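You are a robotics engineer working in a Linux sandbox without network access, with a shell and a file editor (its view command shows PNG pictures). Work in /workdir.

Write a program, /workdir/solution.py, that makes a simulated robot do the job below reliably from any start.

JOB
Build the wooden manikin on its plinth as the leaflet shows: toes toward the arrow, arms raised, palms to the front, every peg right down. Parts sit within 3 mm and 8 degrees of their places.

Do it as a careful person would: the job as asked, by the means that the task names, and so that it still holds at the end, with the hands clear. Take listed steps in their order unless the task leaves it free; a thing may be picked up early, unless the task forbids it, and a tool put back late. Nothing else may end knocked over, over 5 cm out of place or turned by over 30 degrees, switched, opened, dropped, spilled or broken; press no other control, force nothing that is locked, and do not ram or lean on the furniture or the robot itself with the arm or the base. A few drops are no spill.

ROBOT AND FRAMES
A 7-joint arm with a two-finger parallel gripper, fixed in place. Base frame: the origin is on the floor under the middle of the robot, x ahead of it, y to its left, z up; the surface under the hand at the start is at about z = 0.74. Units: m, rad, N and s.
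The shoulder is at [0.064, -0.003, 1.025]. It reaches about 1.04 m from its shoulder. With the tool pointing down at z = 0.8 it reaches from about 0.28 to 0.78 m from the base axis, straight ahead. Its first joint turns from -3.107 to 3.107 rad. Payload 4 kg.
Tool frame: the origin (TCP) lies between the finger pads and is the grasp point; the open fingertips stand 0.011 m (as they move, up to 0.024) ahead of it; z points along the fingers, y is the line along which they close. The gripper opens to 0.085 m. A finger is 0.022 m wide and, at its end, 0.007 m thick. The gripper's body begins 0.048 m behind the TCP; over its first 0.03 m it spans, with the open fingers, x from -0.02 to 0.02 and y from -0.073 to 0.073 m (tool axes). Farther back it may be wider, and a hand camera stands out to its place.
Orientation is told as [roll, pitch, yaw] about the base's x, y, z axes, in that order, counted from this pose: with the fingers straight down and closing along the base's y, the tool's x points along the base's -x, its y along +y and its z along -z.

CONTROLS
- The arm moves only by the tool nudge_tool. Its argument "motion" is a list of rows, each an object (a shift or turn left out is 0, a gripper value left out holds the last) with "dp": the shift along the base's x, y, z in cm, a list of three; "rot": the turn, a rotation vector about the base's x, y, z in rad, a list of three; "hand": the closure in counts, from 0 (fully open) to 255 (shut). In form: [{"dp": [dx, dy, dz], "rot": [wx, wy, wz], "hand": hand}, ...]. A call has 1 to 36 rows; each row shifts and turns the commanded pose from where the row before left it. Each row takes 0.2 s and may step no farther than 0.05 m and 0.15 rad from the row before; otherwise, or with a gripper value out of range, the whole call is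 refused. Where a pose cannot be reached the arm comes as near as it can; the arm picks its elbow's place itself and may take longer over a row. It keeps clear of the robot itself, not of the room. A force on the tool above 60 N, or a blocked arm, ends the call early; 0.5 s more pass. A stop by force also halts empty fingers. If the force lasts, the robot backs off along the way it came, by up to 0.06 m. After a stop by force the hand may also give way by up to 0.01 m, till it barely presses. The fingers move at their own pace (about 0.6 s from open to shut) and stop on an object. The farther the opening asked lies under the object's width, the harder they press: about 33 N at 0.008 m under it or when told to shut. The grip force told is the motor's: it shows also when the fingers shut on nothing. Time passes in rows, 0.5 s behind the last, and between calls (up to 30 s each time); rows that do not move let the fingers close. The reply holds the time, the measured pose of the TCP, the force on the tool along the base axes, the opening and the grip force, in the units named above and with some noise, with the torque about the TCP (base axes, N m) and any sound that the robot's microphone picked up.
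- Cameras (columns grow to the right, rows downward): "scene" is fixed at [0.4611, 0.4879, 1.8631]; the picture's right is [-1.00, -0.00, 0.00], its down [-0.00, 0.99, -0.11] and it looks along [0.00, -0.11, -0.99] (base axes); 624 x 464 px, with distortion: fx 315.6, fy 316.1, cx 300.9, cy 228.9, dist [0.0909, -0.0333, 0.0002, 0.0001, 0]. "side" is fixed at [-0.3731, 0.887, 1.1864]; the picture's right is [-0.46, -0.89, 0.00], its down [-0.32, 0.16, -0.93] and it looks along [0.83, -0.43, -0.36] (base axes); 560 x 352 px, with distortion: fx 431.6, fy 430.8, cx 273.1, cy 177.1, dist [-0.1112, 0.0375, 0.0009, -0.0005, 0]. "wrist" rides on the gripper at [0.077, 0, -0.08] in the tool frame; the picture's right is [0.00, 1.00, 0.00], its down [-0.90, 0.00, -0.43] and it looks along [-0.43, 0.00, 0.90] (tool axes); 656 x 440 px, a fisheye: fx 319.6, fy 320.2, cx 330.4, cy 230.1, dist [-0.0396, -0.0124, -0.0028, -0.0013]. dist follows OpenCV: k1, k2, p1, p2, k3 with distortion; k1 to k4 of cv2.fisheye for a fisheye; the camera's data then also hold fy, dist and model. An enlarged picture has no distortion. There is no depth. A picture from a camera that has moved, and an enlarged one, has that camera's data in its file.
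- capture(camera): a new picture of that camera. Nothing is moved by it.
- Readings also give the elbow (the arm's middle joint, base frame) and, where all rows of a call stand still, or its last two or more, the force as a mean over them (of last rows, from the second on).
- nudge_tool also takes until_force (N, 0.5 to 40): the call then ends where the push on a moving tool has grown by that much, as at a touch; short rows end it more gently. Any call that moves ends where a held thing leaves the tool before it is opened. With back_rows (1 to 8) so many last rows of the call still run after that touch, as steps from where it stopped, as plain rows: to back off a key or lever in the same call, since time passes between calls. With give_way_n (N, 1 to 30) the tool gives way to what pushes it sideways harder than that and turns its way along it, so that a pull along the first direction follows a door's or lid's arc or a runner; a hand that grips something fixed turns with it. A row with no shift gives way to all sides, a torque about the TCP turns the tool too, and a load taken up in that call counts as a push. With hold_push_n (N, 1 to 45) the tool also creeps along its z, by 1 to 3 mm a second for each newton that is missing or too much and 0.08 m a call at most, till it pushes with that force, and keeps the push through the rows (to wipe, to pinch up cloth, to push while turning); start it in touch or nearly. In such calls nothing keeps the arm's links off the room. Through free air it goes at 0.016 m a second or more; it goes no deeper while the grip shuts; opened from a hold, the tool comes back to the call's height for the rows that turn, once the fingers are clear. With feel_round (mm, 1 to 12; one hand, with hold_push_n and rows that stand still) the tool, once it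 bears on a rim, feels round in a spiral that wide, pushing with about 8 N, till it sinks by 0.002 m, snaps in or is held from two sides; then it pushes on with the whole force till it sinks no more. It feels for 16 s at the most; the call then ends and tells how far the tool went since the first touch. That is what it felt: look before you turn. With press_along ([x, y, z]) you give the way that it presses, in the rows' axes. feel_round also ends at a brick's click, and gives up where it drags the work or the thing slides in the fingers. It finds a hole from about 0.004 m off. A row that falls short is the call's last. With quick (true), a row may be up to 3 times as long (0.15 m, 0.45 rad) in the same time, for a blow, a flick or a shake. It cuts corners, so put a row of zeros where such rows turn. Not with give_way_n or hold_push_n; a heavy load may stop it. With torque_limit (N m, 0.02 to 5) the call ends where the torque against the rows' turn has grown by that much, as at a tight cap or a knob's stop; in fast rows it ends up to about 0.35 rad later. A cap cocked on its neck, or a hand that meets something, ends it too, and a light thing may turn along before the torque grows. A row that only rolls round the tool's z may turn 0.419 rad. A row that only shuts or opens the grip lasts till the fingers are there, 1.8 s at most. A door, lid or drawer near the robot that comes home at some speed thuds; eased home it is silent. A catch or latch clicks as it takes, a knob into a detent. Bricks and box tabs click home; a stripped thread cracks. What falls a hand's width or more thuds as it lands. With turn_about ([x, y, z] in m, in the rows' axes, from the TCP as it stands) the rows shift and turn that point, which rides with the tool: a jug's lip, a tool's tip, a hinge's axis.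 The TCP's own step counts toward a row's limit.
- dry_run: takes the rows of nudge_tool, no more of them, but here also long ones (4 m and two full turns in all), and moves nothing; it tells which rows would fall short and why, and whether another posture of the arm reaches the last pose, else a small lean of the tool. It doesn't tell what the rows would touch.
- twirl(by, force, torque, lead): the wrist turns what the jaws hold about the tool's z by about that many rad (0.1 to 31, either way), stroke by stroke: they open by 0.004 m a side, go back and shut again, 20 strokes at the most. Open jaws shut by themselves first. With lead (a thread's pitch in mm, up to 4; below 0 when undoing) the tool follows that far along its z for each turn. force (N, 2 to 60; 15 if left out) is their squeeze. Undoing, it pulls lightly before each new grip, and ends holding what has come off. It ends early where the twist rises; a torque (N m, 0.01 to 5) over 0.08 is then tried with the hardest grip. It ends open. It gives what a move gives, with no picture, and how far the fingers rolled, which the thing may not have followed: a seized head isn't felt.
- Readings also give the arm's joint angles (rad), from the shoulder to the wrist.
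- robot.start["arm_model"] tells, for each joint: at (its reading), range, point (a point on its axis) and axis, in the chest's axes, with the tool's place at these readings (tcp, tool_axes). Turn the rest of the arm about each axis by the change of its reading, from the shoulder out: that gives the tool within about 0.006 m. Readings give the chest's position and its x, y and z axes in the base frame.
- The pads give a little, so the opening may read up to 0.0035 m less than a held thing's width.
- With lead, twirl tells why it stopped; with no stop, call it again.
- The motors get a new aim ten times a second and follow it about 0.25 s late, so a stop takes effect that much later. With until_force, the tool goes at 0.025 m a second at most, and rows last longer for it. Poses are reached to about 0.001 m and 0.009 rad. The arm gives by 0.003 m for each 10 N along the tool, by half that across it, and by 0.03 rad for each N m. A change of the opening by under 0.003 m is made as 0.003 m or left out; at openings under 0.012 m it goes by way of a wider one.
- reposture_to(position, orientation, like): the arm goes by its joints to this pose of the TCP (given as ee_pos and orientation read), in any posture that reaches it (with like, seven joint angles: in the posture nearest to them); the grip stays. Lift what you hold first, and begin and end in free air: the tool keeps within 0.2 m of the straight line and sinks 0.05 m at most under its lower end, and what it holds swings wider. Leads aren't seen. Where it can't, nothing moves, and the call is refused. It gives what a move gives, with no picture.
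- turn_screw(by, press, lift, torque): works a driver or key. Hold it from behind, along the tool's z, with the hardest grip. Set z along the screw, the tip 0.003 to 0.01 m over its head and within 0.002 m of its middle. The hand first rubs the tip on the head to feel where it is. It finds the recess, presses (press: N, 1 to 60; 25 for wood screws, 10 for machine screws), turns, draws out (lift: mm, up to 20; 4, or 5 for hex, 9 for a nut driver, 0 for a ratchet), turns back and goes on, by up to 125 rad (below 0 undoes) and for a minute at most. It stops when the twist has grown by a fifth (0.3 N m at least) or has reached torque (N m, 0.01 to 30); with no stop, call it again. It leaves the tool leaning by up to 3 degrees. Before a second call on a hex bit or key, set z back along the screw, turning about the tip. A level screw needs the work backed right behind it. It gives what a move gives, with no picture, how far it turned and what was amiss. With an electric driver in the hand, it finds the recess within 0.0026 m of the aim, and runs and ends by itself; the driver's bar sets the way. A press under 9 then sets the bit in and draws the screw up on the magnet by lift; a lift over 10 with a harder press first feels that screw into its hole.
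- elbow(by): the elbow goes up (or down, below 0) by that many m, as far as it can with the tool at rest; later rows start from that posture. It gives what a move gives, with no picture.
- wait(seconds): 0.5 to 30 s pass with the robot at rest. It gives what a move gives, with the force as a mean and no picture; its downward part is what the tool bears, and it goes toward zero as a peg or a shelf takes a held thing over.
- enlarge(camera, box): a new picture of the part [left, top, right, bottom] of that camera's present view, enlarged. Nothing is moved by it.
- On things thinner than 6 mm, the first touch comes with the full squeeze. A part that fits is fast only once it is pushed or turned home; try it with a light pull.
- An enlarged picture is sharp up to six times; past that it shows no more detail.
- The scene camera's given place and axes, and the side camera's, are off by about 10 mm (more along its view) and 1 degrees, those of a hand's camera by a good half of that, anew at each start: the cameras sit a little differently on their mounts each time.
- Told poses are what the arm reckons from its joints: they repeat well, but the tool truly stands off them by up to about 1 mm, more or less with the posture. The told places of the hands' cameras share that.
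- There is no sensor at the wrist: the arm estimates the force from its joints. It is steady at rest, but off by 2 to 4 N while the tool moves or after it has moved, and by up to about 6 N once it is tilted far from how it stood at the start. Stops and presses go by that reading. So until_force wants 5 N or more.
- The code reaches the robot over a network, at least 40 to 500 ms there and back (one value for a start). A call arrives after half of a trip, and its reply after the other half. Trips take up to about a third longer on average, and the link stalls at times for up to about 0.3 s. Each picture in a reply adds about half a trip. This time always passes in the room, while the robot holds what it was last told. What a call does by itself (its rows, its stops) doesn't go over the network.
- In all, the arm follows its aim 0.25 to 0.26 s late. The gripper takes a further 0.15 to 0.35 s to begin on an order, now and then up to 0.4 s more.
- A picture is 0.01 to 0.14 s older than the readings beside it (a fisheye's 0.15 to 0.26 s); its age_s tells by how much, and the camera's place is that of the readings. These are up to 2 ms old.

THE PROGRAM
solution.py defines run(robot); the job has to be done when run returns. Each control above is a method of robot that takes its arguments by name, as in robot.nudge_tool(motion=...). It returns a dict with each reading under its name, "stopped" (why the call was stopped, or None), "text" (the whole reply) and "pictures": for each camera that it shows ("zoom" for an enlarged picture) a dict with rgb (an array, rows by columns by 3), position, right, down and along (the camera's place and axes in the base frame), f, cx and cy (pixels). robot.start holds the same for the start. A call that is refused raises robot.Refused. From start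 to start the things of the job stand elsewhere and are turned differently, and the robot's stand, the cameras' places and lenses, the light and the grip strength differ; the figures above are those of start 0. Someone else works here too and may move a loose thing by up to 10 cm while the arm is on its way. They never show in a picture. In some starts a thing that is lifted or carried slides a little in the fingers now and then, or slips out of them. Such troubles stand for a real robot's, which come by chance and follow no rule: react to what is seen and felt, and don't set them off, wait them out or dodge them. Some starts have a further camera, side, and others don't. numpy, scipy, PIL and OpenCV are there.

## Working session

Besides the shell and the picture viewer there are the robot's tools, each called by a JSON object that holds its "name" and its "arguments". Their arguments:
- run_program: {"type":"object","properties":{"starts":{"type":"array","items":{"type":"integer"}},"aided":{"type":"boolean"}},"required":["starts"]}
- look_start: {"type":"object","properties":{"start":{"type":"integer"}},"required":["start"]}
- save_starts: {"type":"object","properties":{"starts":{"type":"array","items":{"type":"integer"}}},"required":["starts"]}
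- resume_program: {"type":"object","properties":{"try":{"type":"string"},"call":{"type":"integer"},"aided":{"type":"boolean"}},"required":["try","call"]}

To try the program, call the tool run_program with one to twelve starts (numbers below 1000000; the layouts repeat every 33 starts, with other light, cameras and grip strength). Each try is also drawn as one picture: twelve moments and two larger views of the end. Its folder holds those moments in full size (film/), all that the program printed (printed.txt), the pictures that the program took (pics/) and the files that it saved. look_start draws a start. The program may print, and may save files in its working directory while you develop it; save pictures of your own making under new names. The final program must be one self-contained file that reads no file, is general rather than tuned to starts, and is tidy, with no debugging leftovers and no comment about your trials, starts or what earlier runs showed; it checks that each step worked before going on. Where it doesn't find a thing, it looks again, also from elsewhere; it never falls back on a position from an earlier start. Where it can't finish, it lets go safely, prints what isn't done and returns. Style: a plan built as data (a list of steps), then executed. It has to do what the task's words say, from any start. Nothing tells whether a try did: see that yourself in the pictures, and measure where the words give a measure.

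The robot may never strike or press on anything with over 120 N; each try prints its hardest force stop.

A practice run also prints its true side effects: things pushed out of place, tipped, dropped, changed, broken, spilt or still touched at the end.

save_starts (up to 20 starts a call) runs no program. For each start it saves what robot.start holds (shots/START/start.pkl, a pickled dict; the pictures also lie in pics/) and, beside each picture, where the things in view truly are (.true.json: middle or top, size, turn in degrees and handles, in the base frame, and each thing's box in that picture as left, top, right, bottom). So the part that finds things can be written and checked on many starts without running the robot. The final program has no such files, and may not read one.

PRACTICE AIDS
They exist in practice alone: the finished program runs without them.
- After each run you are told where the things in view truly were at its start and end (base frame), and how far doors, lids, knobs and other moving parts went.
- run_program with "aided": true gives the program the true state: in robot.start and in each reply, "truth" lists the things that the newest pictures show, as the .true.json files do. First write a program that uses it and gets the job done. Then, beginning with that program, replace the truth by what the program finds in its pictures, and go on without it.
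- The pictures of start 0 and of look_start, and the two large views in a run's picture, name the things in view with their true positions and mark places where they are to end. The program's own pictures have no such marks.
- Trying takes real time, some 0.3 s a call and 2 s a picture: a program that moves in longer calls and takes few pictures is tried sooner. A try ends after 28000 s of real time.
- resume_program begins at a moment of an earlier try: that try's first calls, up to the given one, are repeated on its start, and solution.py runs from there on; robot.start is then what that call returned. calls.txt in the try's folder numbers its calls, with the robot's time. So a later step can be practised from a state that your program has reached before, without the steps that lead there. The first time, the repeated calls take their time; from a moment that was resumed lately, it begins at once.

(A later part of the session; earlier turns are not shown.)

```bash
cd /workdir; awk '$2>1540' runs/031_start306/calls.txt | awk '{printf "%s:%s:%s ", $1, $2, substr($4,1,1)} END{print ""}' | fold -w 220; ls runs/031_start306/pics | tail -5; ls runs/031_start306/pics | wc -l; ls exp | head -50; cat dev/devhead.py
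```

```text
923:1544.5:n 924:1546.8:r 925:1548.0:w 926:1548.1:e 927:1551.0:n 928:1552.2:w 929:1552.2:e 930:1559.0:n 931:1560.7:r 932:1561.8:w 933:1562.0:e 934:1565.0:n 935:1566.1:w 936:1566.2:e 937:1572.0:n 938:1573.1:w 939:1573.2:e
 940:1576.5:n 941:1578.0:r 942:1579.1:w 943:1579.2:e 944:1584.8:n 945:1586.0:w 946:1586.1:e 947:1590.3:n 948:1591.5:w 949:1591.6:e 950:1595.6:n 951:1596.7:w 952:1596.8:e 953:1604.7:n 954:1607.2:r 955:1608.4:w 956:1608.5:
e 957:1612.0:n 958:1613.1:w 959:1613.2:c 960:1618.5:n 961:1620.5:r 962:1621.6:w 963:1621.7:c 964:1626.7:n 965:1627.8:w 966:1628.0:c 967:1631.3:n 968:1632.4:w 969:1632.5:c 970:1641.7:n 971:1642.8:w 972:1642.9:e 973:1646.5
:n 974:1648.2:r 975:1649.3:w 976:1649.4:e 977:1654.8:n 978:1655.9:w 979:1656.2:e 980:1663.5:n 981:1671.2:n 982:1672.4:w 983:1672.5:e 984:1673.7:n 985:1674.5:n 986:1677.3:n 987:1678.2:n 988:1679.2:n 989:1681.4:n 990:1688.
7:n 991:1689.8:w 992:1689.9:e 993:1690.2:e 994:1692.0:n 995:1693.1:w 996:1693.2:e 997:1693.5:e 998:1697.8:n 999:1698.9:n 1000:1700.0:w 1001:1700.1:e 1002:1701.1:n 1003:1702.2:w 1004:1702.3:e 1005:1705.5:w 1006:1705.6:e 1
007:1709.6:n 1008:1710.7:w 1009:1710.8:e 1010:1713.8:n 1011:1716.7:n 1012:1718.8:n 1013:1719.9:w 1014:1720.0:e 1015:1723.6:n 1016:1724.8:r 1017:1726.0:w 1018:1726.1:e 1019:1729.0:n 1020:1734.7:n 1021:1735.9:w 1022:1736.0
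:e 1023:1737.0:n 1024:1737.8:n 1025:1740.5:n 1026:1741.9:n 1027:1744.5:n 1028:1746.4:n 1029:1748.0:n 1030:1753.9:n 1031:1755.0:w 1032:1755.1:e 1033:1760.7:n 1034:1762.4:r 1035:1763.5:w 1036:1763.6:e 1037:1767.0:n 1038:17
68.2:w 1039:1768.2:e 1040:1774.0:n 1041:1775.8:r 1042:1776.9:w 1043:1777.0:e 1044:1779.8:n 1045:1781.0:w 1046:1781.1:e 1047:1787.1:n 1048:1788.2:w 1049:1788.3:e 1050:1791.1:n 1051:1792.2:w 1052:1792.3:e 1053:1798.3:n 105
4:1799.5:r 1055:1800.7:w 1056:1800.8:e 1057:1806.1:n 1058:1807.2:w 1059:1807.3:e 1060:1811.6:n 1061:1812.7:w 1062:1812.8:e 1063:1816.0:n 1064:1817.0:w 1065:1817.2:e 1066:1819.3:n 1067:1822.4:n 1068:1824.1:r 1069:1825.2:w
 1070:1825.3:e 1071:1826.4:n 1072:1827.2:n 1073:1828.2:n 1074:1830.8:n 1075:1832.3:n 1076:1834.5:n 1077:1835.6:w 1078:1835.8:e 1079:1839.7:n 1080:1840.8:w 1081:1840.9:e 1082:1842.8:n 1083:1845.0:n 1084:1845.8:n 1085:1847
.8:n 1086:1849.4:n 1087:1852.0:n 1088:1854.7:n 1089:1855.8:w 1090:1855.9:e 1091:1859.6:n 1092:1860.7:w 1093:1860.8:e 1094:1863.5:n 1095:1864.7:w 1096:1864.8:e 1097:1866.3:n 1098:1869.8:n 1099:1870.9:w 1100:1871.0:e 1101:
1872.0:n 1102:1872.8:n 1103:1873.7:n 1104:1876.3:n 1105:1877.1:n 1106:1877.9:n 1107:1878.8:n 1108:1880.3:n 1109:1882.5:n 1110:1883.6:w 1111:1883.7:e 1112:1886.3:n 1113:1887.4:w 1114:1887.5:e 1115:1889.4:n 1116:1891.7:n 1
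117:1892.5:n 1118:1893.3:n 1119:1894.1:n 1120:1896.4:n 1121:1898.0:n 1122:1900.6:n 1123:1903.2:n 1124:1904.3:w 1125:1904.4:e 1126:1908.1:n 1127:1909.2:w 1128:1909.3:e 1129:1912.1:n 1130:1913.2:w 1131:1913.3:e 1132:1914.7
:n 1133:1918.0:n 1134:1919.1:w 1135:1919.2:e 1136:1920.2:n 1137:1921.1:n 1138:1923.7:n 1139:1924.9:n 1140:1927.1:n 1141:1928.2:w 1142:1928.4:e 1143:1930.9:n 1144:1932.1:w 1145:1932.2:e 1146:1934.1:n 1147:1936.5:n 1148:19
37.3:n 1149:1939.3:n 1150:1940.6:n 1151:1943.6:n 1152:1946.2:n 1153:1947.3:w 1154:1947.4:e 1155:1951.2:n 1156:1952.3:w 1157:1952.4:e 1158:1955.1:n 1159:1956.2:w 1160:1956.3:e 1161:1957.8:n 1162:1961.0:n 1163:1962.2:w 116
4:1962.3:e 1165:1963.3:n 1166:1964.1:n 1167:1964.9:n 1168:1967.6:n 1169:1968.4:n 1170:1969.7:n 1171:1971.9:n 1172:1973.0:w 1173:1973.1:e 1174:1977.0:n 1175:1978.1:w 1176:1978.3:e 1177:1980.8:n 1178:1983.3:n 1179:1984.1:n
 1180:1984.9:n 1181:1985.8:n 1182:1987.8:n 1183:1989.0:n 1184:1991.9:n 1185:1994.4:n 1186:1995.5:w 1187:1995.6:e 1188:1999.4:n 1189:2000.5:w 1190:2000.6:e 1191:2003.2:n 1192:2004.3:w 1193:2004.5:e 1194:2006.2:n 1195:2009
.6:n 1196:2010.7:w 1197:2010.8:e 1198:2011.8:n 1199:2012.7:n 1200:2015.5:n 1201:2016.4:n 1202:2018.0:n 1203:2019.6:n 1204:2020.8:n 1205:2022.7:n 1206:2024.3:n 1207:2027.3:n 1208:2029.3:r 1209:2030.4:w 1210:2030.5:e 1211:
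2036.8:n 1212:2037.9:w 1213:2038.0:e 1214:2041.3:n 1215:2042.6:w 1216:2042.8:e 1217:2050.3:n 1218:2051.4:w 1219:2051.6:e 1220:2054.4:n 1221:2056.3:r 1222:2057.4:w 1223:2057.5:e 1224:2064.7:n 1225:2066.4:r 1226:2067.5:w 1
227:2067.6:e 1228:2071.1:n 1229:2072.2:w 1230:2072.3:e 1231:2079.9:n 1232:2081.8:r 1233:2082.9:w 1234:2083.1:e 1235:2087.5:n 1236:2089.3:r 1237:2090.4:w 1238:2090.5:e 1239:2094.2:n 1240:2095.4:w 1241:2095.5:e 1242:2100.3
:n 1243:2102.5:r 1244:2103.6:w 1245:2103.8:e 1246:2105.8:n 1247:2110.3:n 1248:2112.4:r 1249:2113.5:w 1250:2113.6:e 1251:2114.6:n 1252:2115.4:n 1253:2118.3:n 1254:2119.5:n 1255:2120.7:n 1256:2122.5:n 1257:2124.2:n 1258:21
27.3:n 1259:2128.4:w 1260:2128.6:e 1261:2134.8:n 1262:2135.9:w 1263:2136.0:e 1264:2139.4:n 1265:2140.8:r 1266:2141.9:w 1267:2142.1:e 1268:2147.3:n 1269:2149.1:r 1270:2150.2:w 1271:2150.3:e 1272:2153.4:n 1273:2155.3:r 127
4:2156.4:w 1275:2156.5:e 1276:2163.5:n 1277:2165.3:r 1278:2166.4:w 1279:2166.5:e 1280:2169.6:n 1281:2170.7:w 1282:2170.8:e 1283:2178.3:n 1284:2180.1:r 1285:2181.3:w 1286:2181.6:e 1287:2185.7:n 1288:2187.2:r 1289:2188.3:w
 1290:2188.4:e 1291:2192.1:n 1292:2193.2:w 1293:2193.4:e 1294:2198.1:n 1295:2200.3:r 1296:2201.4:w 1297:2201.5:e 1298:2202.9:n 1299:2207.4:n 1300:2209.4:r 1301:2210.5:w 1302:2210.7:e 1303:2211.7:n 1304:2212.5:n 1305:2213
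.3:n 1306:2216.2:n 1307:2217.0:n 1308:2217.8:n 1309:2218.7:n 1310:2219.9:n 1311:2221.1:n 1312:2222.7:n 1313:2224.3:n 1314:2227.6:n 1315:2228.8:w 1316:2228.9:e 1317:2235.2:n 1318:2236.4:w 1319:2236.5:e 1320:2239.5:n 1321:
2240.9:r 1322:2242.0:w 1323:2242.1:e 1324:2247.4:n 1325:2249.2:r 1326:2250.3:w 1327:2250.4:e 1328:2253.7:n 1329:2255.2:r 1330:2256.3:w 1331:2256.5:e 1332:2263.6:n 1333:2265.4:r 1334:2266.5:w 1335:2266.6:e 1336:2269.9:n 1
337:2271.0:w 1338:2271.1:e 1339:2278.7:n 1340:2280.5:r 1341:2281.6:w 1342:2281.7:e 1343:2285.9:n 1344:2287.6:r 1345:2288.7:w 1346:2288.8:e 1347:2292.6:n 1348:2293.7:w 1349:2293.8:e 1350:2298.9:n 1351:2301.0:r 1352:2302.1
:w 1353:2302.3:e 1354:2303.7:n 1355:2308.2:n 1356:2310.1:r 1357:2311.2:w 1358:2311.3:e 1359:2312.3:n 1360:2313.2:n 1361:2314.0:n 1362:2316.8:n 1363:2318.0:n 1364:2319.2:n 1365:2320.9:n 1366:2324.1:n 1367:2325.2:w 1368:23
25.3:e 1369:2331.8:n 1370:2332.9:w 1371:2333.0:e 1372:2336.3:n 1373:2337.7:r 1374:2338.8:w 1375:2338.9:e 1376:2344.3:n 1377:2346.0:r 1378:2347.1:w 1379:2347.2:e 1380:2350.6:n 1381:2352.4:r 1382:2353.6:w 1383:2353.7:e 138
4:2360.9:n 1385:2362.7:r 1386:2363.8:w 1387:2363.9:e 1388:2367.2:n 1389:2368.3:w 1390:2368.4:e 1391:2376.0:n 1392:2377.8:r 1393:2379.0:w 1394:2379.1:e 1395:2383.3:n 1396:2384.8:r 1397:2385.9:w 1398:2386.0:e 1399:2389.7:n
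 1400:2390.8:w 1401:2390.9:e 1402:2395.7:n 1403:2397.8:r 1404:2398.9:w 1405:2399.0:e 1406:2400.9:n 1407:2405.6:n 1408:2407.5:r 1409:2408.7:w 1410:2408.8:e 1411:2409.8:n 1412:2410.6:n 1413:2413.4:n 1414:2414.3:n 1415:2415
.1:n 1416:2415.9:n 1417:2417.4:n 1418:2418.4:n 1419:2420.2:n 1420:2421.8:n 1421:2424.9:n 1422:2426.0:w 1423:2426.2:e 1424:2432.6:n 1425:2433.9:r 1426:2435.1:w 1427:2435.2:e 1428:2438.3:n 1429:2439.4:w 1430:2439.5:e 1431:
2444.9:n 1432:2446.0:w 1433:2446.1:e 1434:2449.4:n 1435:2451.8:r 1436:2452.9:w 1437:2453.1:e 1438:2460.2:n 1439:2462.0:r 1440:2463.2:w 1441:2463.3:e 1442:2466.6:n 1443:2467.7:w 1444:2467.8:e 1445:2475.5:n 1446:2477.3:r 1
447:2478.4:w 1448:2478.5:e 1449:2482.8:n 1450:2484.5:r 1451:2485.6:w 1452:2485.8:e 1453:2489.5:n 1454:2490.6:w 1455:2490.7:e 1456:2495.5:n 1457:2497.5:r 1458:2498.6:w 1459:2498.7:e 1460:2500.0:n 1461:2505.1:n 1462:2507.0
:r 1463:2508.2:w 1464:2508.3:e 1465:2509.5:n 1466:2510.3:n 1467:2511.1:n 1468:2513.9:n 1469:2514.8:n 1470:2516.0:n 1471:2518.2:n 1472:2519.3:w 1473:2519.5:e 1474:2523.2:n 1475:2524.3:w 1476:2524.5:e 1477:2526.4:n 1478:25
28.7:n 1479:2530.7:n 1480:2531.9:n 1481:2534.7:n 1482:2537.4:n 1483:2538.5:w 1484:2538.6:e 1485:2542.4:n 1486:2543.5:w 1487:2543.6:e 1488:2546.7:n 1489:2547.8:w 1490:2547.9:e 1491:2549.4:n 1492:2552.8:n 1493:2554.0:w 149
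4:2554.1:e 1495:2555.1:n 1496:2555.9:n 1497:2558.7:n 1498:2559.5:n 1499:2560.4:n 1500:2561.2:n 1501:2562.4:n 1502:2563.8:n 1503:2565.4:n 1504:2568.4:n 1505:2570.5:r 1506:2571.6:w 1507:2571.7:e 1508:2578.0:n 1509:2579.1:w
 1510:2579.2:e 1511:2582.7:n 1512:2583.9:w 1513:2584.1:e 1514:2591.7:n 1515:2592.8:w 1516:2592.9:e 1517:2596.0:n 1518:2597.9:r 1519:2599.0:w 1520:2599.1:e 1521:2606.1:n 1522:2607.9:r 1523:2609.0:w 1524:2609.1:e 1525:2612
.4:n 1526:2613.5:w 1527:2613.6:e 1528:2621.2:n 1529:2623.0:r 1530:2624.2:w 1531:2624.3:e 1532:2628.7:n 1533:2630.4:r 1534:2631.5:w 1535:2631.6:e 1536:2635.4:n 1537:2636.5:w 1538:2636.6:e 1539:2641.5:n 1540:2643.7:r 1541:
2644.8:w 1542:2644.9:e 1543:2648.1:n 1544:2649.2:w 1545:2649.4:e 1546:2653.6:n 1547:2654.7:w 1548:2654.8:e 1549:2656.9:n 1550:2659.8:n 1551:2661.5:r 1552:2662.6:w 1553:2662.7:e 1554:2663.8:n 1555:2664.6:n 1556:2665.5:n 1
557:2668.3:n 1558:2669.2:n 1559:2670.0:n 1560:2671.4:n 1561:2673.7:n 1562:2674.8:w 1563:2674.9:e 1564:2678.5:n 1565:2679.6:w 1566:2679.8:e 1567:2681.7:n 1568:2683.9:n 1569:2684.8:n 1570:2685.6:n 1571:2687.6:n 1572:2688.8
:n 1573:2691.5:n 1574:2694.2:n 1575:2695.3:w 1576:2695.5:e 1577:2699.6:n 1578:2700.7:w 1579:2700.8:e 1580:2703.5:n 1581:2704.6:w 1582:2704.7:e 1583:2706.3:n 1584:2709.6:n 1585:2710.7:w 1586:2710.8:e 1587:2711.8:n 1588:27
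12.6:n 1589:2713.6:n 1590:2716.4:n 1591:2717.7:n 1592:2719.2:n 1593:2720.8:n 1594:2723.8:n 1595:2725.5:r 1596:2726.6:w 1597:2726.7:e 1598:2732.7:n 1599:2733.8:w 1600:2733.9:e 1601:2737.4:n 1602:2738.6:w 1603:2738.7:e 160
4:2746.3:n 1605:2747.5:w 1606:2747.6:e 1607:2750.6:n 1608:2752.5:r 1609:2753.6:w 1610:2753.7:e 1611:2760.7:n 1612:2762.5:r 1613:2763.6:w 1614:2763.7:e 1615:2766.9:n 1616:2768.1:w 1617:2768.2:e 1618:2775.8:n 1619:2777.6:r
 1620:2778.8:w 1621:2778.9:e 1622:2783.2:n 1623:2784.6:r 1624:2785.7:w 1625:2785.8:e 1626:2789.7:n 1627:2790.8:w 1628:2791.0:e 1629:2795.8:n 1630:2798.0:r 1631:2799.2:w 1632:2799.3:e 1633:2801.2:n 1634:2805.7:n 1635:2807
.7:r 1636:2808.9:w 1637:2809.0:e 1638:2810.0:n 1639:2810.8:n 1640:2811.6:n 1641:2814.2:n 1642:2815.4:n 1643:2817.0:n 1644:2820.1:n 
991_zoom.png
995_zoom.json
995_zoom.png
998_zoom.json
998_zoom.png
844
a.py
b.py
c.py
d.py
import sys as _sys, pickle as _pickle, time as _time
_LOG = [None]
_CLOCK = [None]
def log(*a):
    np.set_printoptions(precision=2, suppress=True, linewidth=200)
    t = '%4.0f' % _CLOCK[0].reply['t'] if _CLOCK[0] else ''
    if _LOG[0]: print(t, *a, file=_LOG[0], flush=True)
_KEPT = []
def _pack(x):
    if isinstance(x, View):
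        return ('View', dict(x.lens), x.jpg, vars(x.posture), x.errors)
    if isinstance(x, Part): return ('Part', x.kind.name, x.pose)
    if isinstance(x, dict): return {k: _pack(v) for k, v in x.items()}
    if isinstance(x, (list, tuple)): return [_pack(y) for y in x]
    return x
def unpack(x):
    if isinstance(x, tuple) and x[0] == 'View':
        p = Posture.__new__(Posture)
        if len(x) == 6: vars(p).update(told=x[3], opening=x[4], motions=np.zeros((6, 5))); e = np.r_[turn_vector(x[5][:3, :3]), x[5][:3, 3], np.zeros(5)]
        else: vars(p).update(x[3]); e = x[4]
        raw = cv2.imdecode(x[2], 1); v = View(dict(x[1], rgb=raw), p, e); v.raw = raw; v.wood = wood_map(v.rgb)
        return v
    if isinstance(x, tuple): return Part(next(k for k in (PLINTH, *KINDS, *TRAYS) if k.name == x[1]), x[2])
    if isinstance(x, dict): return {k: unpack(v) for k, v in x.items()}
    if isinstance(x, list): return [unpack(y) for y in x]
    return x
def keep(name, x):
    if _LOG[0] is None or _LOG[0] is _sys.stdout: return
    _KEPT.append(name)
    _pickle.dump(_pack(x), open('k%03d_%s.pkl' % (len(_KEPT), name), 'wb'))
```

```bash
cd /workdir; cat dev/src/35_finding.py
```

```text
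# ---------------------------------------------------------------- finding things

def plane_grid(middle, half, cell, z):
    """Points on a level square or rectangle, as rows by columns; x grows along a row."""
    xs, ys = (c + np.arange(-round(h / cell), round(h / cell) + 1) * cell
              for c, h in zip(middle, np.broadcast_to(half, 2)))
    return np.dstack([*np.meshgrid(xs, ys), np.full((len(ys), len(xs)), z)])


def disc(radius):
    return cv2.getStructuringElement(cv2.MORPH_ELLIPSE, (2 * radius + 1,) * 2)


def table_corners(grid, top, seen):
    """The table's corners, from the cells of a grid that show its top and those that are seen at all.

    Its sides run along the longest edges in sight; what juts out narrowly is left out.
    """
    rim = grid[top & ndimage.binary_dilation(seen & ~top)][:, :2]
    if len(rim) < 50:
        raise Trouble('the table is not in sight')

    def strips(points, side, width):
        return ((points @ side - (points @ side).min()) / width).astype(int)

    def straightness(sides):
        counts = [np.bincount(strips(rim, side, 2 * MM) + 20, minlength=2000).astype(float) for side in sides]
        return np.sum(ndimage.gaussian_filter1d(counts, 4) ** 2)

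    sides, points = max(about(Z, np.arange(0, 90, 0.25) * DEG)[:, :2, :2], key=straightness), grid[top][:, :2]
    for side in sides:
        counts = np.bincount(strips(points, side, 0.02))[strips(points, side, 0.02)]
        points = points[counts > 0.2 * np.median(counts)]
    return box_corners((points @ sides.T).min(0), (points @ sides.T).max(0))[[0, 1, 3, 2]] @ sides


def table_outline(picture):
    """The corners of the table's top, from a fixed camera's picture."""
    grid = plane_grid((0.3, 0), 1.3, 0.01, TABLE)
    at = project(picture, apply(inverse(told_pose(picture)), grid))
    shown = sample(table_map(cv2.GaussianBlur(picture['rgb'], (0, 0), 1)), at, np.nan)
    bare = cv2.morphologyEx((shown > 0.5).astype(np.uint8), cv2.MORPH_OPEN, disc(2))
    labels = ndimage.label(cv2.dilate(bare, disc(8)))[0] * bare
    return table_corners(grid, labels == 1 + np.bincount(labels.ravel(), minlength=2)[1:].argmax(), np.isfinite(shown))


class Survey:
    """What wide pictures from several places agree on, over a grid along the table's sides."""

    CELL = 3 * MM

    def __init__(self, room, corners, views):
        across, along = sorted(corners[1:3] - corners[:2], key=np.linalg.norm)
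        middle = corners.mean(0)
        self.frame = flat_pose(*middle, 0, heading(across * np.sign(across @ middle)))
        half = np.linalg.norm([across, along], axis=1) / 2 + 0.04
        self.grid = apply(self.frame, plane_grid((0, 0), half, self.CELL, TABLE))
        self.room, self.views = room, views
        self.top = room.inside(self.grid) > 0

    def looks(self, points, maps, backed=False):
        """What each view's map shows at some points; nan where it tells nothing."""
        found = []
        for view, image in zip(self.views, maps):
            values = sample(np.where(view.unknown(self.room.parts()), np.nan, image), view.pixels(points), np.nan)
            told = np.linalg.norm(points - view.eye, axis=-1) < 0.75
            if backed:
                told[told] = self.room.backed(view.eye, points[told])
            found.append(np.where(told, values, np.nan))
        return np.array(found)

    def covered(self, height=0.0, paling=0.06):
        """For each cell, 0 if a view sees the bare table through it at a height, 1 if none does, else nan."""
        maps = [table_map(view.rgb, paling) for view in self.views]
        return 1 - np.fmax.reduce(self.looks(self.grid + Z * height, maps))

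    def table(self):
        """The corners of the table's top."""
        covered = self.covered()
        top = cv2.morphologyEx((covered < 0.5).astype(np.uint8), cv2.MORPH_OPEN, disc(4)) > 0
        return table_corners(self.grid, top, np.isfinite(covered))

    def rectangle(self, filled, size, angles, open_back=False):
        """The pose of the rectangle that is best filled and has an empty border, and how well."""
        best = (-np.inf, None)
        inner = np.round(np.array(size) / self.CELL / 2).astype(int) * 2 + 1
        stencil = np.full(inner[::-1] + 10, -1.0, np.float32)
        stencil[5:-5, 5:-5] = 1
        if open_back:
            stencil[:, -5:] = 0
        stencil = np.where(stencil > 0, 1 / (stencil > 0).sum(), stencil / (stencil < 0).sum())
        reach = int(np.hypot(*stencil.shape) / 2) + 1
        for angle in angles:
            warp = cv2.getRotationMatrix2D((stencil.shape[1] // 2, stencil.shape[0] // 2), -angle / DEG, 1)
            warp[:, 2] += reach - np.array(stencil.shape[::-1]) // 2
            scores = cv2.filter2D(filled.astype(np.float32), -1, cv2.warpAffine(stencil, warp, (2 * reach + 1,) * 2),
                                  borderType=cv2.BORDER_CONSTANT)
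            cell = np.unravel_index(scores.argmax(), scores.shape)
            if scores[cell] > best[0]:
                best = (scores[cell], flat_pose(*self.grid[cell][:2], TABLE, heading(self.frame[:3, 0]) + angle))
        return best[::-1]

    def plinth(self):
        wood = self.looks(self.grid + Z * PLINTH_HEIGHT, [wood_map(view.rgb) for view in self.views])
        filled = np.nansum(wood, 0) / np.maximum(np.isfinite(wood).sum(0), 2) * self.top
        place, score = self.rectangle(filled, np.ptp(PLINTH.corners, axis=0)[:2], np.arange(0, 180, 4) * DEG)
        if score < 0.45:
            raise Trouble('the plinth is not in sight')
        return Part(PLINTH, shifted(place, Z * PLINTH_HEIGHT))

    def leaflet(self):
        """The corners of the leaflet's stand, which is the one wide and high thing on the table."""
        low, high = (self.covered(height, 0.03) for height in (0, 0.08))
        filled = np.nan_to_num(low, nan=0.3) * (0.3 + 0.7 * np.nan_to_num(high, nan=1)) * self.top
        found = [self.rectangle(filled * (apply(inverse(self.frame), self.grid)[..., 0] * np.cos(way) > -0.05),
                                (0.15, 0.43), way + np.arange(-30, 31, 1.5) * DEG, True) for way in (0, np.pi)]
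        place, score = max(found, key=lambda f: f[1])
        log('leaflet', [round(float(f[1]), 2) for f in found], place[:2, 3], heading(place[:3, 0]) / DEG)  # dev
        return apply(place @ flat_pose(-0.075, 0, 0), LEAFLET) if score > 0.35 else None

    def under(self, solids):
        """The cells under some convex solids, given by their corners."""
        mask = np.zeros(self.top.shape, np.uint8)
        for corners in solids:
            cells = apply(inverse(self.frame), corners)[:, :2] / self.CELL + np.array(mask.shape[::-1]) // 2
            cv2.fillConvexPoly(mask, cv2.convexHull(np.round(cells).astype(np.int32)), 1)
        return mask > 0

    def trays(self):
        """The trays; where the pictures tell nothing, they stay as they were known."""
        room, trays = self.room, []
        filled = self.covered(TRAY_HEIGHT - 2 * MM)
        filled = np.where(np.isnan(filled), self.under(tray.pieces[0] for tray in room.trays), filled) * self.top
        filled[self.under(solid for solid in (room.plinth.pieces[0], room.leaflet) if solid is not None)] = 0
        while len(trays) < len(TRAYS):
            kinds = [kind for kind in TRAYS if all(tray.kind is not kind for tray in trays)]
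            found = [self.rectangle(filled, np.ptp(kind.corners, axis=0)[:2], np.arange(0, 180, 2) * DEG)
                     for kind in kinds]
            kind, (place, score) = max(zip(kinds, found), key=lambda f: f[1][1])
            if score < 0.4:
                break
            tray = Part(kind, shifted(place, Z * (room.table - TABLE + TRAY_HEIGHT)))
            trays.append(fit(tray, self.views, room.parts(), (2,) * 6, slack((0.01, 0.01, 3), (5, 5, 0.01))))
            log('  ', kind.name, '%.2f' % score, trays[-1].middle * 1e3, (trays[-1].middle - tray.middle) * 1e3)  # dev
            filled[self.under(tray.pieces)] = 0
        return trays

    def agreement(self, points):
        """The share of the views that see wood at each of some points."""
        wood = np.minimum(1.2 * self.looks(points, [view.wood for view in self.views], True), 1)
        return np.nansum(wood, 0) / np.maximum(np.isfinite(wood).sum(0) + 0.4, 2.4)

    def wood(self, points=None):
        """Of some points, else of all over the table, those where unknown wood seems to be, and how sure each is."""
        if points is None:
            points = np.vstack([self.grid[self.top] + Z * height for height in np.arange(4, 60, 6) * MM])
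        agreed = np.concatenate([self.agreement(some) for some in np.array_split(points, len(points) // 150000 + 1)])
        return points[agreed > 0.5], agreed[agreed > 0.5] ** 4

    def glare(self, spots):
        """For some places, whether all that looks like wood around them is merely burnt out, as in a patch of sun."""
        around = plane_grid((0, 0), 0.018, self.CELL, -0.01).reshape(-1, 3)
        warm = self.looks(np.array(spots)[:, None] + around, [warm_map(view.rgb) for view in self.views])
        return np.nansum(warm, (0, 2)) < 0.01 * np.isfinite(warm).sum((0, 2))


def heaps(points, shares, known, tried):
    """The middles and weights of the heaps of wood that neither a known part nor a tried place accounts for."""
    free = np.ones(len(points), bool)
    for part in known:
        free &= cKDTree(part.skin).query(points, distance_upper_bound=0.01)[0] > 0.007
    for spot in tried:
        free &= np.linalg.norm((points - spot)[:, :2], axis=1) > 0.024
    points, shares, found = points[free], shares[free], []
    while len(points) and len(found) < 30:
        tree = cKDTree(points[:, :2])
        seeds = thinned(points[:, :2], 0.008)
        weight = [shares[near].sum() for near in tree.query_ball_point(seeds, 0.018)]
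        if max(weight) < 2:
            break
        middle = seeds[np.argmax(weight)]
        for _ in range(3):
            near = tree.query_ball_point(middle, 0.025)
            middle = np.average(points[near, :2], 0, shares[near])
        found.append((np.r_[middle, TABLE + 0.024], max(weight)))
        far = np.linalg.norm(points[:, :2] - middle, axis=1) > 0.03
        points, shares = points[far], shares[far]
    return found


def likely_poses(kind, every_way):
    ups = [Z] + [up for up in kind.lies if up[2] < 0.999]
    if every_way:
        ups = [turn(Z * b) @ turn(Y * a) @ Z for a in np.arange(22, 170, 22) * DEG
               for b in np.arange(0, 2 * np.pi / kind.ways ** (2 if kind.ways == 4 else 1), 0.42 / np.sin(a))]
    for up in ups:
        span = 2 * np.pi / (kind.ways ** (4 if kind.ways == 4 else 1) if abs(up[2]) > 0.999 else 1)
        yield [(up, yaw) for yaw in np.arange(0, span, 15 * DEG)]


def identify(spot, views, room, kinds, every_way):
    """The part near a spot that best accounts for the wood in some pictures, and its support."""
    cell, z, size, play = 1.5 * MM, TABLE + 0.02, 56, 20
    grid, known = plane_grid(spot[:2], (size + play) * cell, cell, z), room.things()
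    evidence = [sample(np.where(view.unknown(room.parts()), 0, 2 * view.wood - 1).astype(np.float32), view.pixels(grid))
                for view in views]
    evidence = [np.where(room.backed(view.eye, grid), wood, np.minimum(wood, 0)) for view, wood in zip(views, evidence)]
    slants = [(spot - view.eye)[:2] / (view.eye[2] - z) / cell for view in views]

    def scores(part):
        maps = []
        for view, wood in zip(views, evidence):
            shade = np.zeros((2 * size + 1,) * 2, np.uint8)
            for piece in part.pieces:
                flat = view.eye[:2] + (piece - view.eye)[:, :2] * (z - view.eye[2]) / (piece[:, 2:] - view.eye[2])
                eighths = ((flat - spot[:2]) / cell + size) * 8
                cv2.fillConvexPoly(shade, cv2.convexHull(eighths.astype(np.int32)), 1, shift=3)
            x, y, w, h = cv2.boundingRect(shade)
            maps.append(cv2.matchTemplate(wood[y:y + h + 2 * play, x:x + w + 2 * play],
                                          shade[y:y + h, x:x + w].astype(np.float32), cv2.TM_CCORR)
                        if w else np.zeros((2 * play + 1,) * 2))
        return maps

    guesses = []
    for kind in kinds:
        for family in likely_poses(kind, every_way):
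            found = []
            for up, yaw in family:
                part = Part(kind, kind.resting(up, yaw, *spot[:2]))
                maps = scores(part)
                for rise in (0, 6.5 * MM, TRAY_HEIGHT):
                    total = sum(np.roll(m, -np.round(slant * rise)[::-1].astype(int), (0, 1))
                                for m, slant in zip(maps, slants))
                    line, column = np.unravel_index(total.argmax(), total.shape)
                    shift = ((column - play) * cell, (line - play) * cell, rise)
                    found.append((total.max(), yaw, shifted(part.pose, shift)))
            first = max(found, key=lambda f: f[0])
            other = max(found, key=lambda f: f[0] - 1e6 * (abs(wrapped(f[1] - first[1])) < 1.0))
            lowest = max(found[::3], key=lambda f: f[0])
            guesses += [(f[0], Part(kind, f[2])) for f in {id(f): f for f in (first, other, lowest)}.values()]
    guesses.sort(key=lambda guess: -guess[0])
    best = (0, None, 0)
    for score, guess in guesses[:16]:
        if score < max(0.6 * guesses[0][0], 40):
            break
        part = fit(guess, views, known, WIDE[2:], slack(30, 20))
        share = support(part, views, known)
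        merit = sum(m[play, play] for m in scores(part)) * share ** 2
        if merit > best[0] and room.may_hold(part):
            best = (merit, part, share)
    return best[1:]


def lodged(part, views, others):
    """A part where it hangs or leans on the figure beside its place, if some pictures show it so."""
    leans, shifts = 0.3 * np.array([0 * Z, X, -X, Y, -Y]), plane_grid((0, 0), 0.012, 0.012, 0).reshape(-1, 3)
    starts = [moved(part.pose, np.r_[lean, shift], part.pose[:3, 3]) for lean in leans for shift in shifts]
    found = [fit(Part(part.kind, start), views[:4], others, WIDE, slack(20, 15)) for start in starts]
    found = [(presence(seen, views, others), seen) for seen in found
             if all(np.linalg.norm(seen.middle - other.middle) > 4 * MM for other in (part, *others))]
    share, seen = max(found, key=lambda f: f[0], default=(0, None))
    log('   lodged? %.2f' % share, *(((seen.middle - part.middle) * 1e3,) if seen else ()))  # dev
    return squared(seen, views, others)[0] if share > 0.6 else None


def arrow_forward(plinth, views):
    """The plinth turned so that its arrow looks lighter, and its sockets darker, than the wood on both sides."""

    def contrast(T, mark, sign):
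        spots = apply(T, mark + np.outer((0, 0.015, -0.015), X))
        light = sign * np.log([sample(view.rgb, view.pixels(spots))[:, 2] + 10 for view in views])
        return np.median(light[:, 0] - light[:, 1:].max(1))

    def merit(T):
        return contrast(T, ARROW.mean(0), 1) + np.mean([contrast(T, socket, -1) for socket in PLINTH.sockets])

    log('arrow', merit(plinth.pose), merit(plinth.pose @ flat_pose(0, 0, 0, np.pi)))  # dev
    return Part(PLINTH, max(plinth.pose, plinth.pose @ flat_pose(0, 0, 0, np.pi), key=merit))


class Finder:
    """Fills the room's picture of what stands where, and mends it when things have moved."""

    SURE = 0.6

    def __init__(self, eyes, wanted):
        self.eyes, self.arm, self.room, self.wanted = eyes, eyes.arm, eyes.room, wanted
        self.corners = None             # of the table's top
        self.sightings = []
        self.surveys = 0

    def missing(self):
        """How many parts of each kind there are whose places are not known."""
        return Counter(self.wanted) - Counter(part.kind for part in (*self.room.parts(), self.arm.held) if part)

    def wide_views(self):
        """Pictures from two arcs over the table, each time from somewhat other places."""
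        across = min(self.corners[1:3] - self.corners[:2], key=np.linalg.norm)
        ahead = heading(across * np.sign(across @ self.corners.mean(0)))
        ends = np.clip(ahead + np.array((0.95, -0.95)) + (0, 0.2, -0.2)[self.surveys % 3], -1.4, 1.4)
        bearings = np.linspace(*sorted(ends, key=lambda end: abs(end - heading(self.arm.tool[:3, 3]))), 9)
        stations = [(0.6, bearing, 0.05) for bearing in bearings[::2]]
        stations += [(0.46, bearing, -0.1) for bearing in bearings[-2::-2]]
        self.surveys += 1
        views, cloud = [], self.room.cloud()
        for radius, bearing, lean in stations:
            out = turn(Z * bearing) @ X
            for height in (1.17, 1.23, 1.29):
                eye = out * radius + Z * height
                tool = self.eyes.aimed(eye, eye - Z + out * lean, out)
                if self.arm.linkage.solve(tool)[1][0] > 0 and self.room.gap(tool, self.arm.shape(), cloud) > 0.02:
                    self.arm.travel(tool)
                    views.append(self.eyes.wide())
                    break
        return views

    def find_plinth(self, survey):
        """Finds the plinth, and on it how the camera sits."""
        self.room.plinth, plinth = None, survey.plinth()
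        views = self.eyes.look_around(plinth.middle, 0.23, 7, distances=(0.36, 0.2),
                                      rolls=(0, 1.5, 1.5, 0, -1.5, -1.5, 0))
        errors = calibrate([(plinth, views)], self.arm.errors, np.repeat((20, 14, 9, 6, 3, 2, 2, 1.5, 1, 0.6), 2))
        keep('plinth', (plinth.pose, views))  # dev
        log('plinth', plinth.pose[:3, 3] * 1e3, 'support %.2f' % support(plinth, views), errors * 1e3)  # dev
        if support(plinth, views) < 0.35:
            raise Trouble('the plinth is not where it seemed to be')
        self.arm.errors = errors
        self.room.plinth = arrow_forward(plinth, views)
        self.room.table = plinth.pose[2, 3] - PLINTH_HEIGHT
        self.sightings = [(self.room.plinth, views)]

    def map_table(self, views):
        """Finds the table's edges and the leaflet."""
        for view in views:
            view.correct(self.arm.errors)
        self.room.edges = ConvexHull(Survey(self.room, self.corners, views).table()).equations
        survey = Survey(self.room, self.corners, views)
        self.room.leaflet = survey.leaflet()
        self.room.unknown_height = 0.09
        return survey

    def examine(self, spot):
        """Looks closely at a place, and notes the missing part that is there, if one is."""
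        views = self.eyes.look_around(spot, 0.14, 3)
        for again in (False, True):
            part, share = identify(spot, views, self.room, self.missing(), False)
            if part and share < 0.72:
                tilted = identify(part.middle, views, self.room, self.missing(), True)
                part, share = max((part, share), tilted, key=lambda f: f[1])
            if part and 0.25 < share < self.SURE:
                part, share = polished(part, views, self.room.things())
            if part and 0.3 < share < self.SURE:
                share = max(share, lenient_support(part, views, self.room.things()) - 0.12)
            log('   spot', spot[:2] * 1e3, *((part.kind.name, part.middle * 1e3, '%.2f' % share) if part else ()))  # dev
            sure = share > self.SURE and np.linalg.norm((part.middle - spot)[:2]) < 0.03
            if sure or again or share < 0.3:
                break
            spot = part.middle
            views += self.eyes.look_around(spot, 0.14, 2, views)
        others = self.room.things()
        if not part or share * woodiness(part, views, others) < (self.SURE if len(views) <= 3 else 0.5):
            keep('miss', (spot, views))  # dev
            return None
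        for _ in range(3):
            part, lead = squared(fit(part, views, others, FINE), views, others)
            if lead > 3.5:
                break
            views += self.eyes.look_around(part.pose[:3, 3], 0.09, 2, views, 0.95, (0.2,))
        log('        lead %.1f' % lead, 'tilt %.0f' % (np.arccos(part.pose[2, 2]) / DEG))  # dev
        self.room.loose.append(part)
        if self.sightings:
            for view in views:
                view.wood = None        # calibration needs their edges alone
            self.sightings.append((part, views))
            self.arm.errors = calibrate(self.sightings, self.arm.errors, (2, 1.5, 1, 0.6))
        return part

    def search(self, survey, near=None, in_glare=True):
        """Finds the trays in a survey, and looks at its heaps of wood until no part is missing.

        It begins near a place, else near the hand; the heaps that may be mere glare come last, if at all.
        """
        self.room.trays = survey.trays()
        for view in survey.views:
            self.room.mark_wood(view)
        points, tried = None, []
        while self.missing() and len(tried) < 10:
            points, shares = survey.wood(points)
            found = heaps(points, shares, self.room.parts(), tried)
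            if not found:
                break
            plinth = PLINTH.faces[0] @ inverse(shifted(self.room.plinth.pose, Z * 0.014))
            spots, weights = map(np.array, zip(*found))
            doubts = 12 / weights + 0.3 * (beyond(plinth, spots) < 5 * MM) + 2 * survey.glare(spots)
            if doubts.min() > 2 and not in_glare:
                break
            start = self.arm.tool[:3, 3] if near is None else near
            spot = spots[np.argmin(np.linalg.norm(spots - start, axis=1) + doubts)]
            log('  heap', *[(int(w), round(d, 1)) for s, w, d in zip(spots, weights, doubts.tolist()) if (s == spot).all()])  # dev
            if not self.examine(spot):
                tried.append(spot)

    def explore(self):
        """Finds the table, the plinth, the trays and all parts."""
        for _ in range(3):
            try:
                if not self.room.plinth:
                    self.corners = table_outline(self.eyes.overview())
                views = self.wide_views()
                keep('wide', (self.corners, views))  # dev
                if not self.room.plinth:
                    self.find_plinth(self.map_table(views))
                self.search(self.map_table(views))
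            except SETBACKS as trouble:
                print('While looking around,', trouble)
                log('explore trouble', trouble)  # dev
            if not self.missing():
                break
        if not self.room.plinth:
            raise Trouble('the plinth was not found')
        self.arm.errors = calibrate(self.sightings, self.arm.errors, (1.5, 1, 0.6, 0.6, 0.5))
        self.room.table = self.room.plinth.pose[2, 3] - PLINTH_HEIGHT
        keep('sight', self.sightings)  # dev
        self.sightings = None
        self.room.unknown_height = 0.0

    def find_again(self, kind, place):
        """Looks for a missing part: first under a place and around it, then over the whole table."""
        near, count = np.r_[place[:2], TABLE + 0.024], self.missing()[kind]
        if count:
            self.examine(near)
        for k in range(4):
            if self.missing()[kind] < max(count, 1):
                return
            views = self.wide_views() if k % 2 else self.eyes.look_around(near, None, 4 + k, distances=(0.31,))
            keep('again', (self.corners, views))  # dev
            self.search(Survey(self.room, self.corners, views), near, k % 2)

    def follow_plinth(self):
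        """Tells whether the plinth has been moved; if so, the figure has gone with it."""
        room, before = self.room, self.room.plinth
        level = slack((0.2, 0.2, 5), (10, 10, 0.2))
        views = self.eyes.look_around(before.middle, 0.23, 2, distances=(0.3,))
        seen = fit(before, views, room.things(before), (2, 2, 2, 1.5, 1, 0.6), level)
        log('   plinth', (seen.middle - before.middle) * 1e3, '%.2f' % support(seen, views, room.things(before)))  # dev
        if support(seen, views, room.things(before)) < 0.35:
            room.unknown_height = max(part.skin[:, 2].max() for part in (before, *room.built.values())) - room.table
            try:
                room.plinth = None
                seen = Survey(room, self.corners, self.wide_views()).plinth()
                views = self.eyes.look_around(seen.middle, 0.26, 3, distances=(max(0.3, room.unknown_height + 0.17),))
                seen = fit(Part(PLINTH, shifted(seen.pose, Z * (room.table - TABLE))), views, (), WIDE, level)
            finally:
                room.plinth, room.unknown_height = before, 0.0
            if support(seen, views) < 0.3:
                raise Trouble('the plinth is not to be found')
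            seen = arrow_forward(seen, views)
        spin, shift = difference(seen.pose, before.pose)
        if np.linalg.norm(shift[:2]) < 2.5 * MM and abs(spin[2]) < 2 * DEG:
            return False
        for part in (*room.built.values(), before):
            part.pose = moved(part.pose, np.r_[0, 0, spin[2], shift[:2], 0], before.pose[:3, 3])
        return True
```

```bash
cd /workdir; cat > tmp/mont306.py <<'E'
import cv2, numpy as np, glob, os, sys
d=sys.argv[1]; a,b=int(sys.argv[2]),int(sys.argv[3])
calls={int(l.split()[0]):l.split()[1] for l in open(d+'/calls.txt')}
fs=sorted((int(os.path.basename(f).split('_')[0]),f) for f in glob.glob(d+'/pics/*.png'))
fs=[x for x in fs if a<=x[0]<=b]
ims=[]
for n,f in fs:
    im=cv2.resize(cv2.imread(f),(160,160)); cv2.putText(im,'%d %s'%(n,calls.get(n,'')),(2,12),0,0.45,(0,0,255),1); ims.append(im)
while len(ims)%10: ims.append(np.zeros((160,160,3),np.uint8))
cv2.imwrite('tmp/m.png',np.vstack([np.hstack(ims[i:i+10]) for i in range(0,len(ims),10)]))
print(len(fs))
E
python3 tmp/mont306.py runs/031_start306 1015 1262; cat exp/d.py | head -60
```

```text
55
import numpy as np
H0 = 13.9
OFF = [(0, 0), (1, 0), (0, -1), (-1, 0), (0, 1), (1, -1)]
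TESTS = [(o, 'push') for o in OFF] + [(o, 'feel') for o in OFF]
def run(robot):
    p0 = np.array(robot.start['ee_pos']); o0 = np.array(robot.start['orientation'])
    np.set_printoptions(precision=1, suppress=True)
    R = [robot.start]
    def d(): return (np.array(R[0]['ee_pos']) - p0) * 1e3
    def h(): return H0 + d()[2]
    def truth():
        r = robot.capture(camera='wrist')
        return [([int(round(v * 1e3)) for v in t['centre']], t['tilt']) for t in r['truth'] if 'foot' in t['name'] and t['centre'][2] > 0.76]
    def go(to, step=1, **o):
        s = np.round(np.array(to) - d()); n = int(np.ceil(np.linalg.norm(s) / step))
        if n: R[0] = robot.nudge_tool(motion=[{'dp': list(s / n / 10)}] * n, **o)
    def level():
        from scipy.spatial.transform import Rotation as Ro
        w = (Ro.from_euler('xyz', o0) * Ro.from_euler('xyz', R[0]['orientation']).inv()).as_rotvec()
        if np.abs(w).max() > 0.005: R[0] = robot.nudge_tool(motion=[{'rot': list(w)}])
    for (x, y), how in TESTS:
        level(); go((x, y, 0)); out = [str(d()[:2])]
        go((x, y, -H0 - 2.5), until_force=6); out.append('%.1f' % h())
        if how == 'push':
            for f in (12, 18):
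                if h() > 1.5: go((d()[0], d()[1], -H0 - 2.5), until_force=f); out.append('%.1f' % h())
        elif h() > 1.5:
            t = R[0]['t']; R[0] = robot.nudge_tool(motion=[{}] * 10, hold_push_n=10, feel_round=2, press_along=[0, 0, -1]); out.append('%.1f in %.1f s %s' % (h(), R[0]['t'] - t, (R[0].get('stopped') or '')[18:50]))
        a = truth(); go((d()[0], d()[1], 0), 2)
        print(how, *out, a, truth())
```

View /workdir/tmp/m.png

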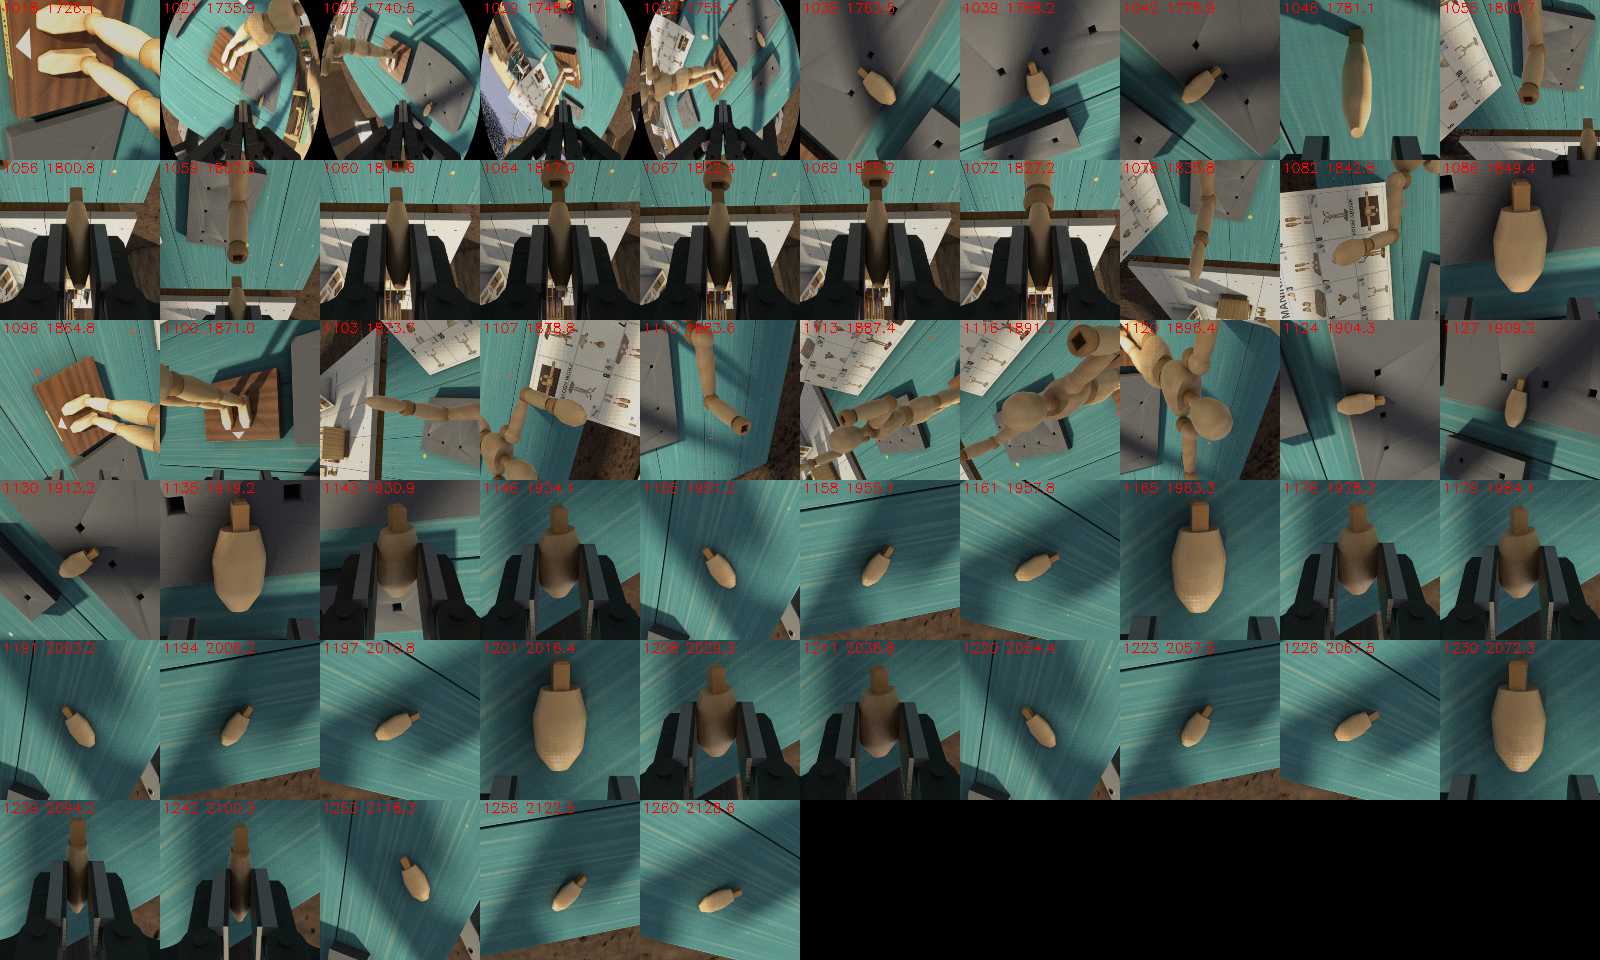

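```bash
cd /workdir; python3 tmp/mont306.py runs/031_start306 1261 3000
```

```text
99
```

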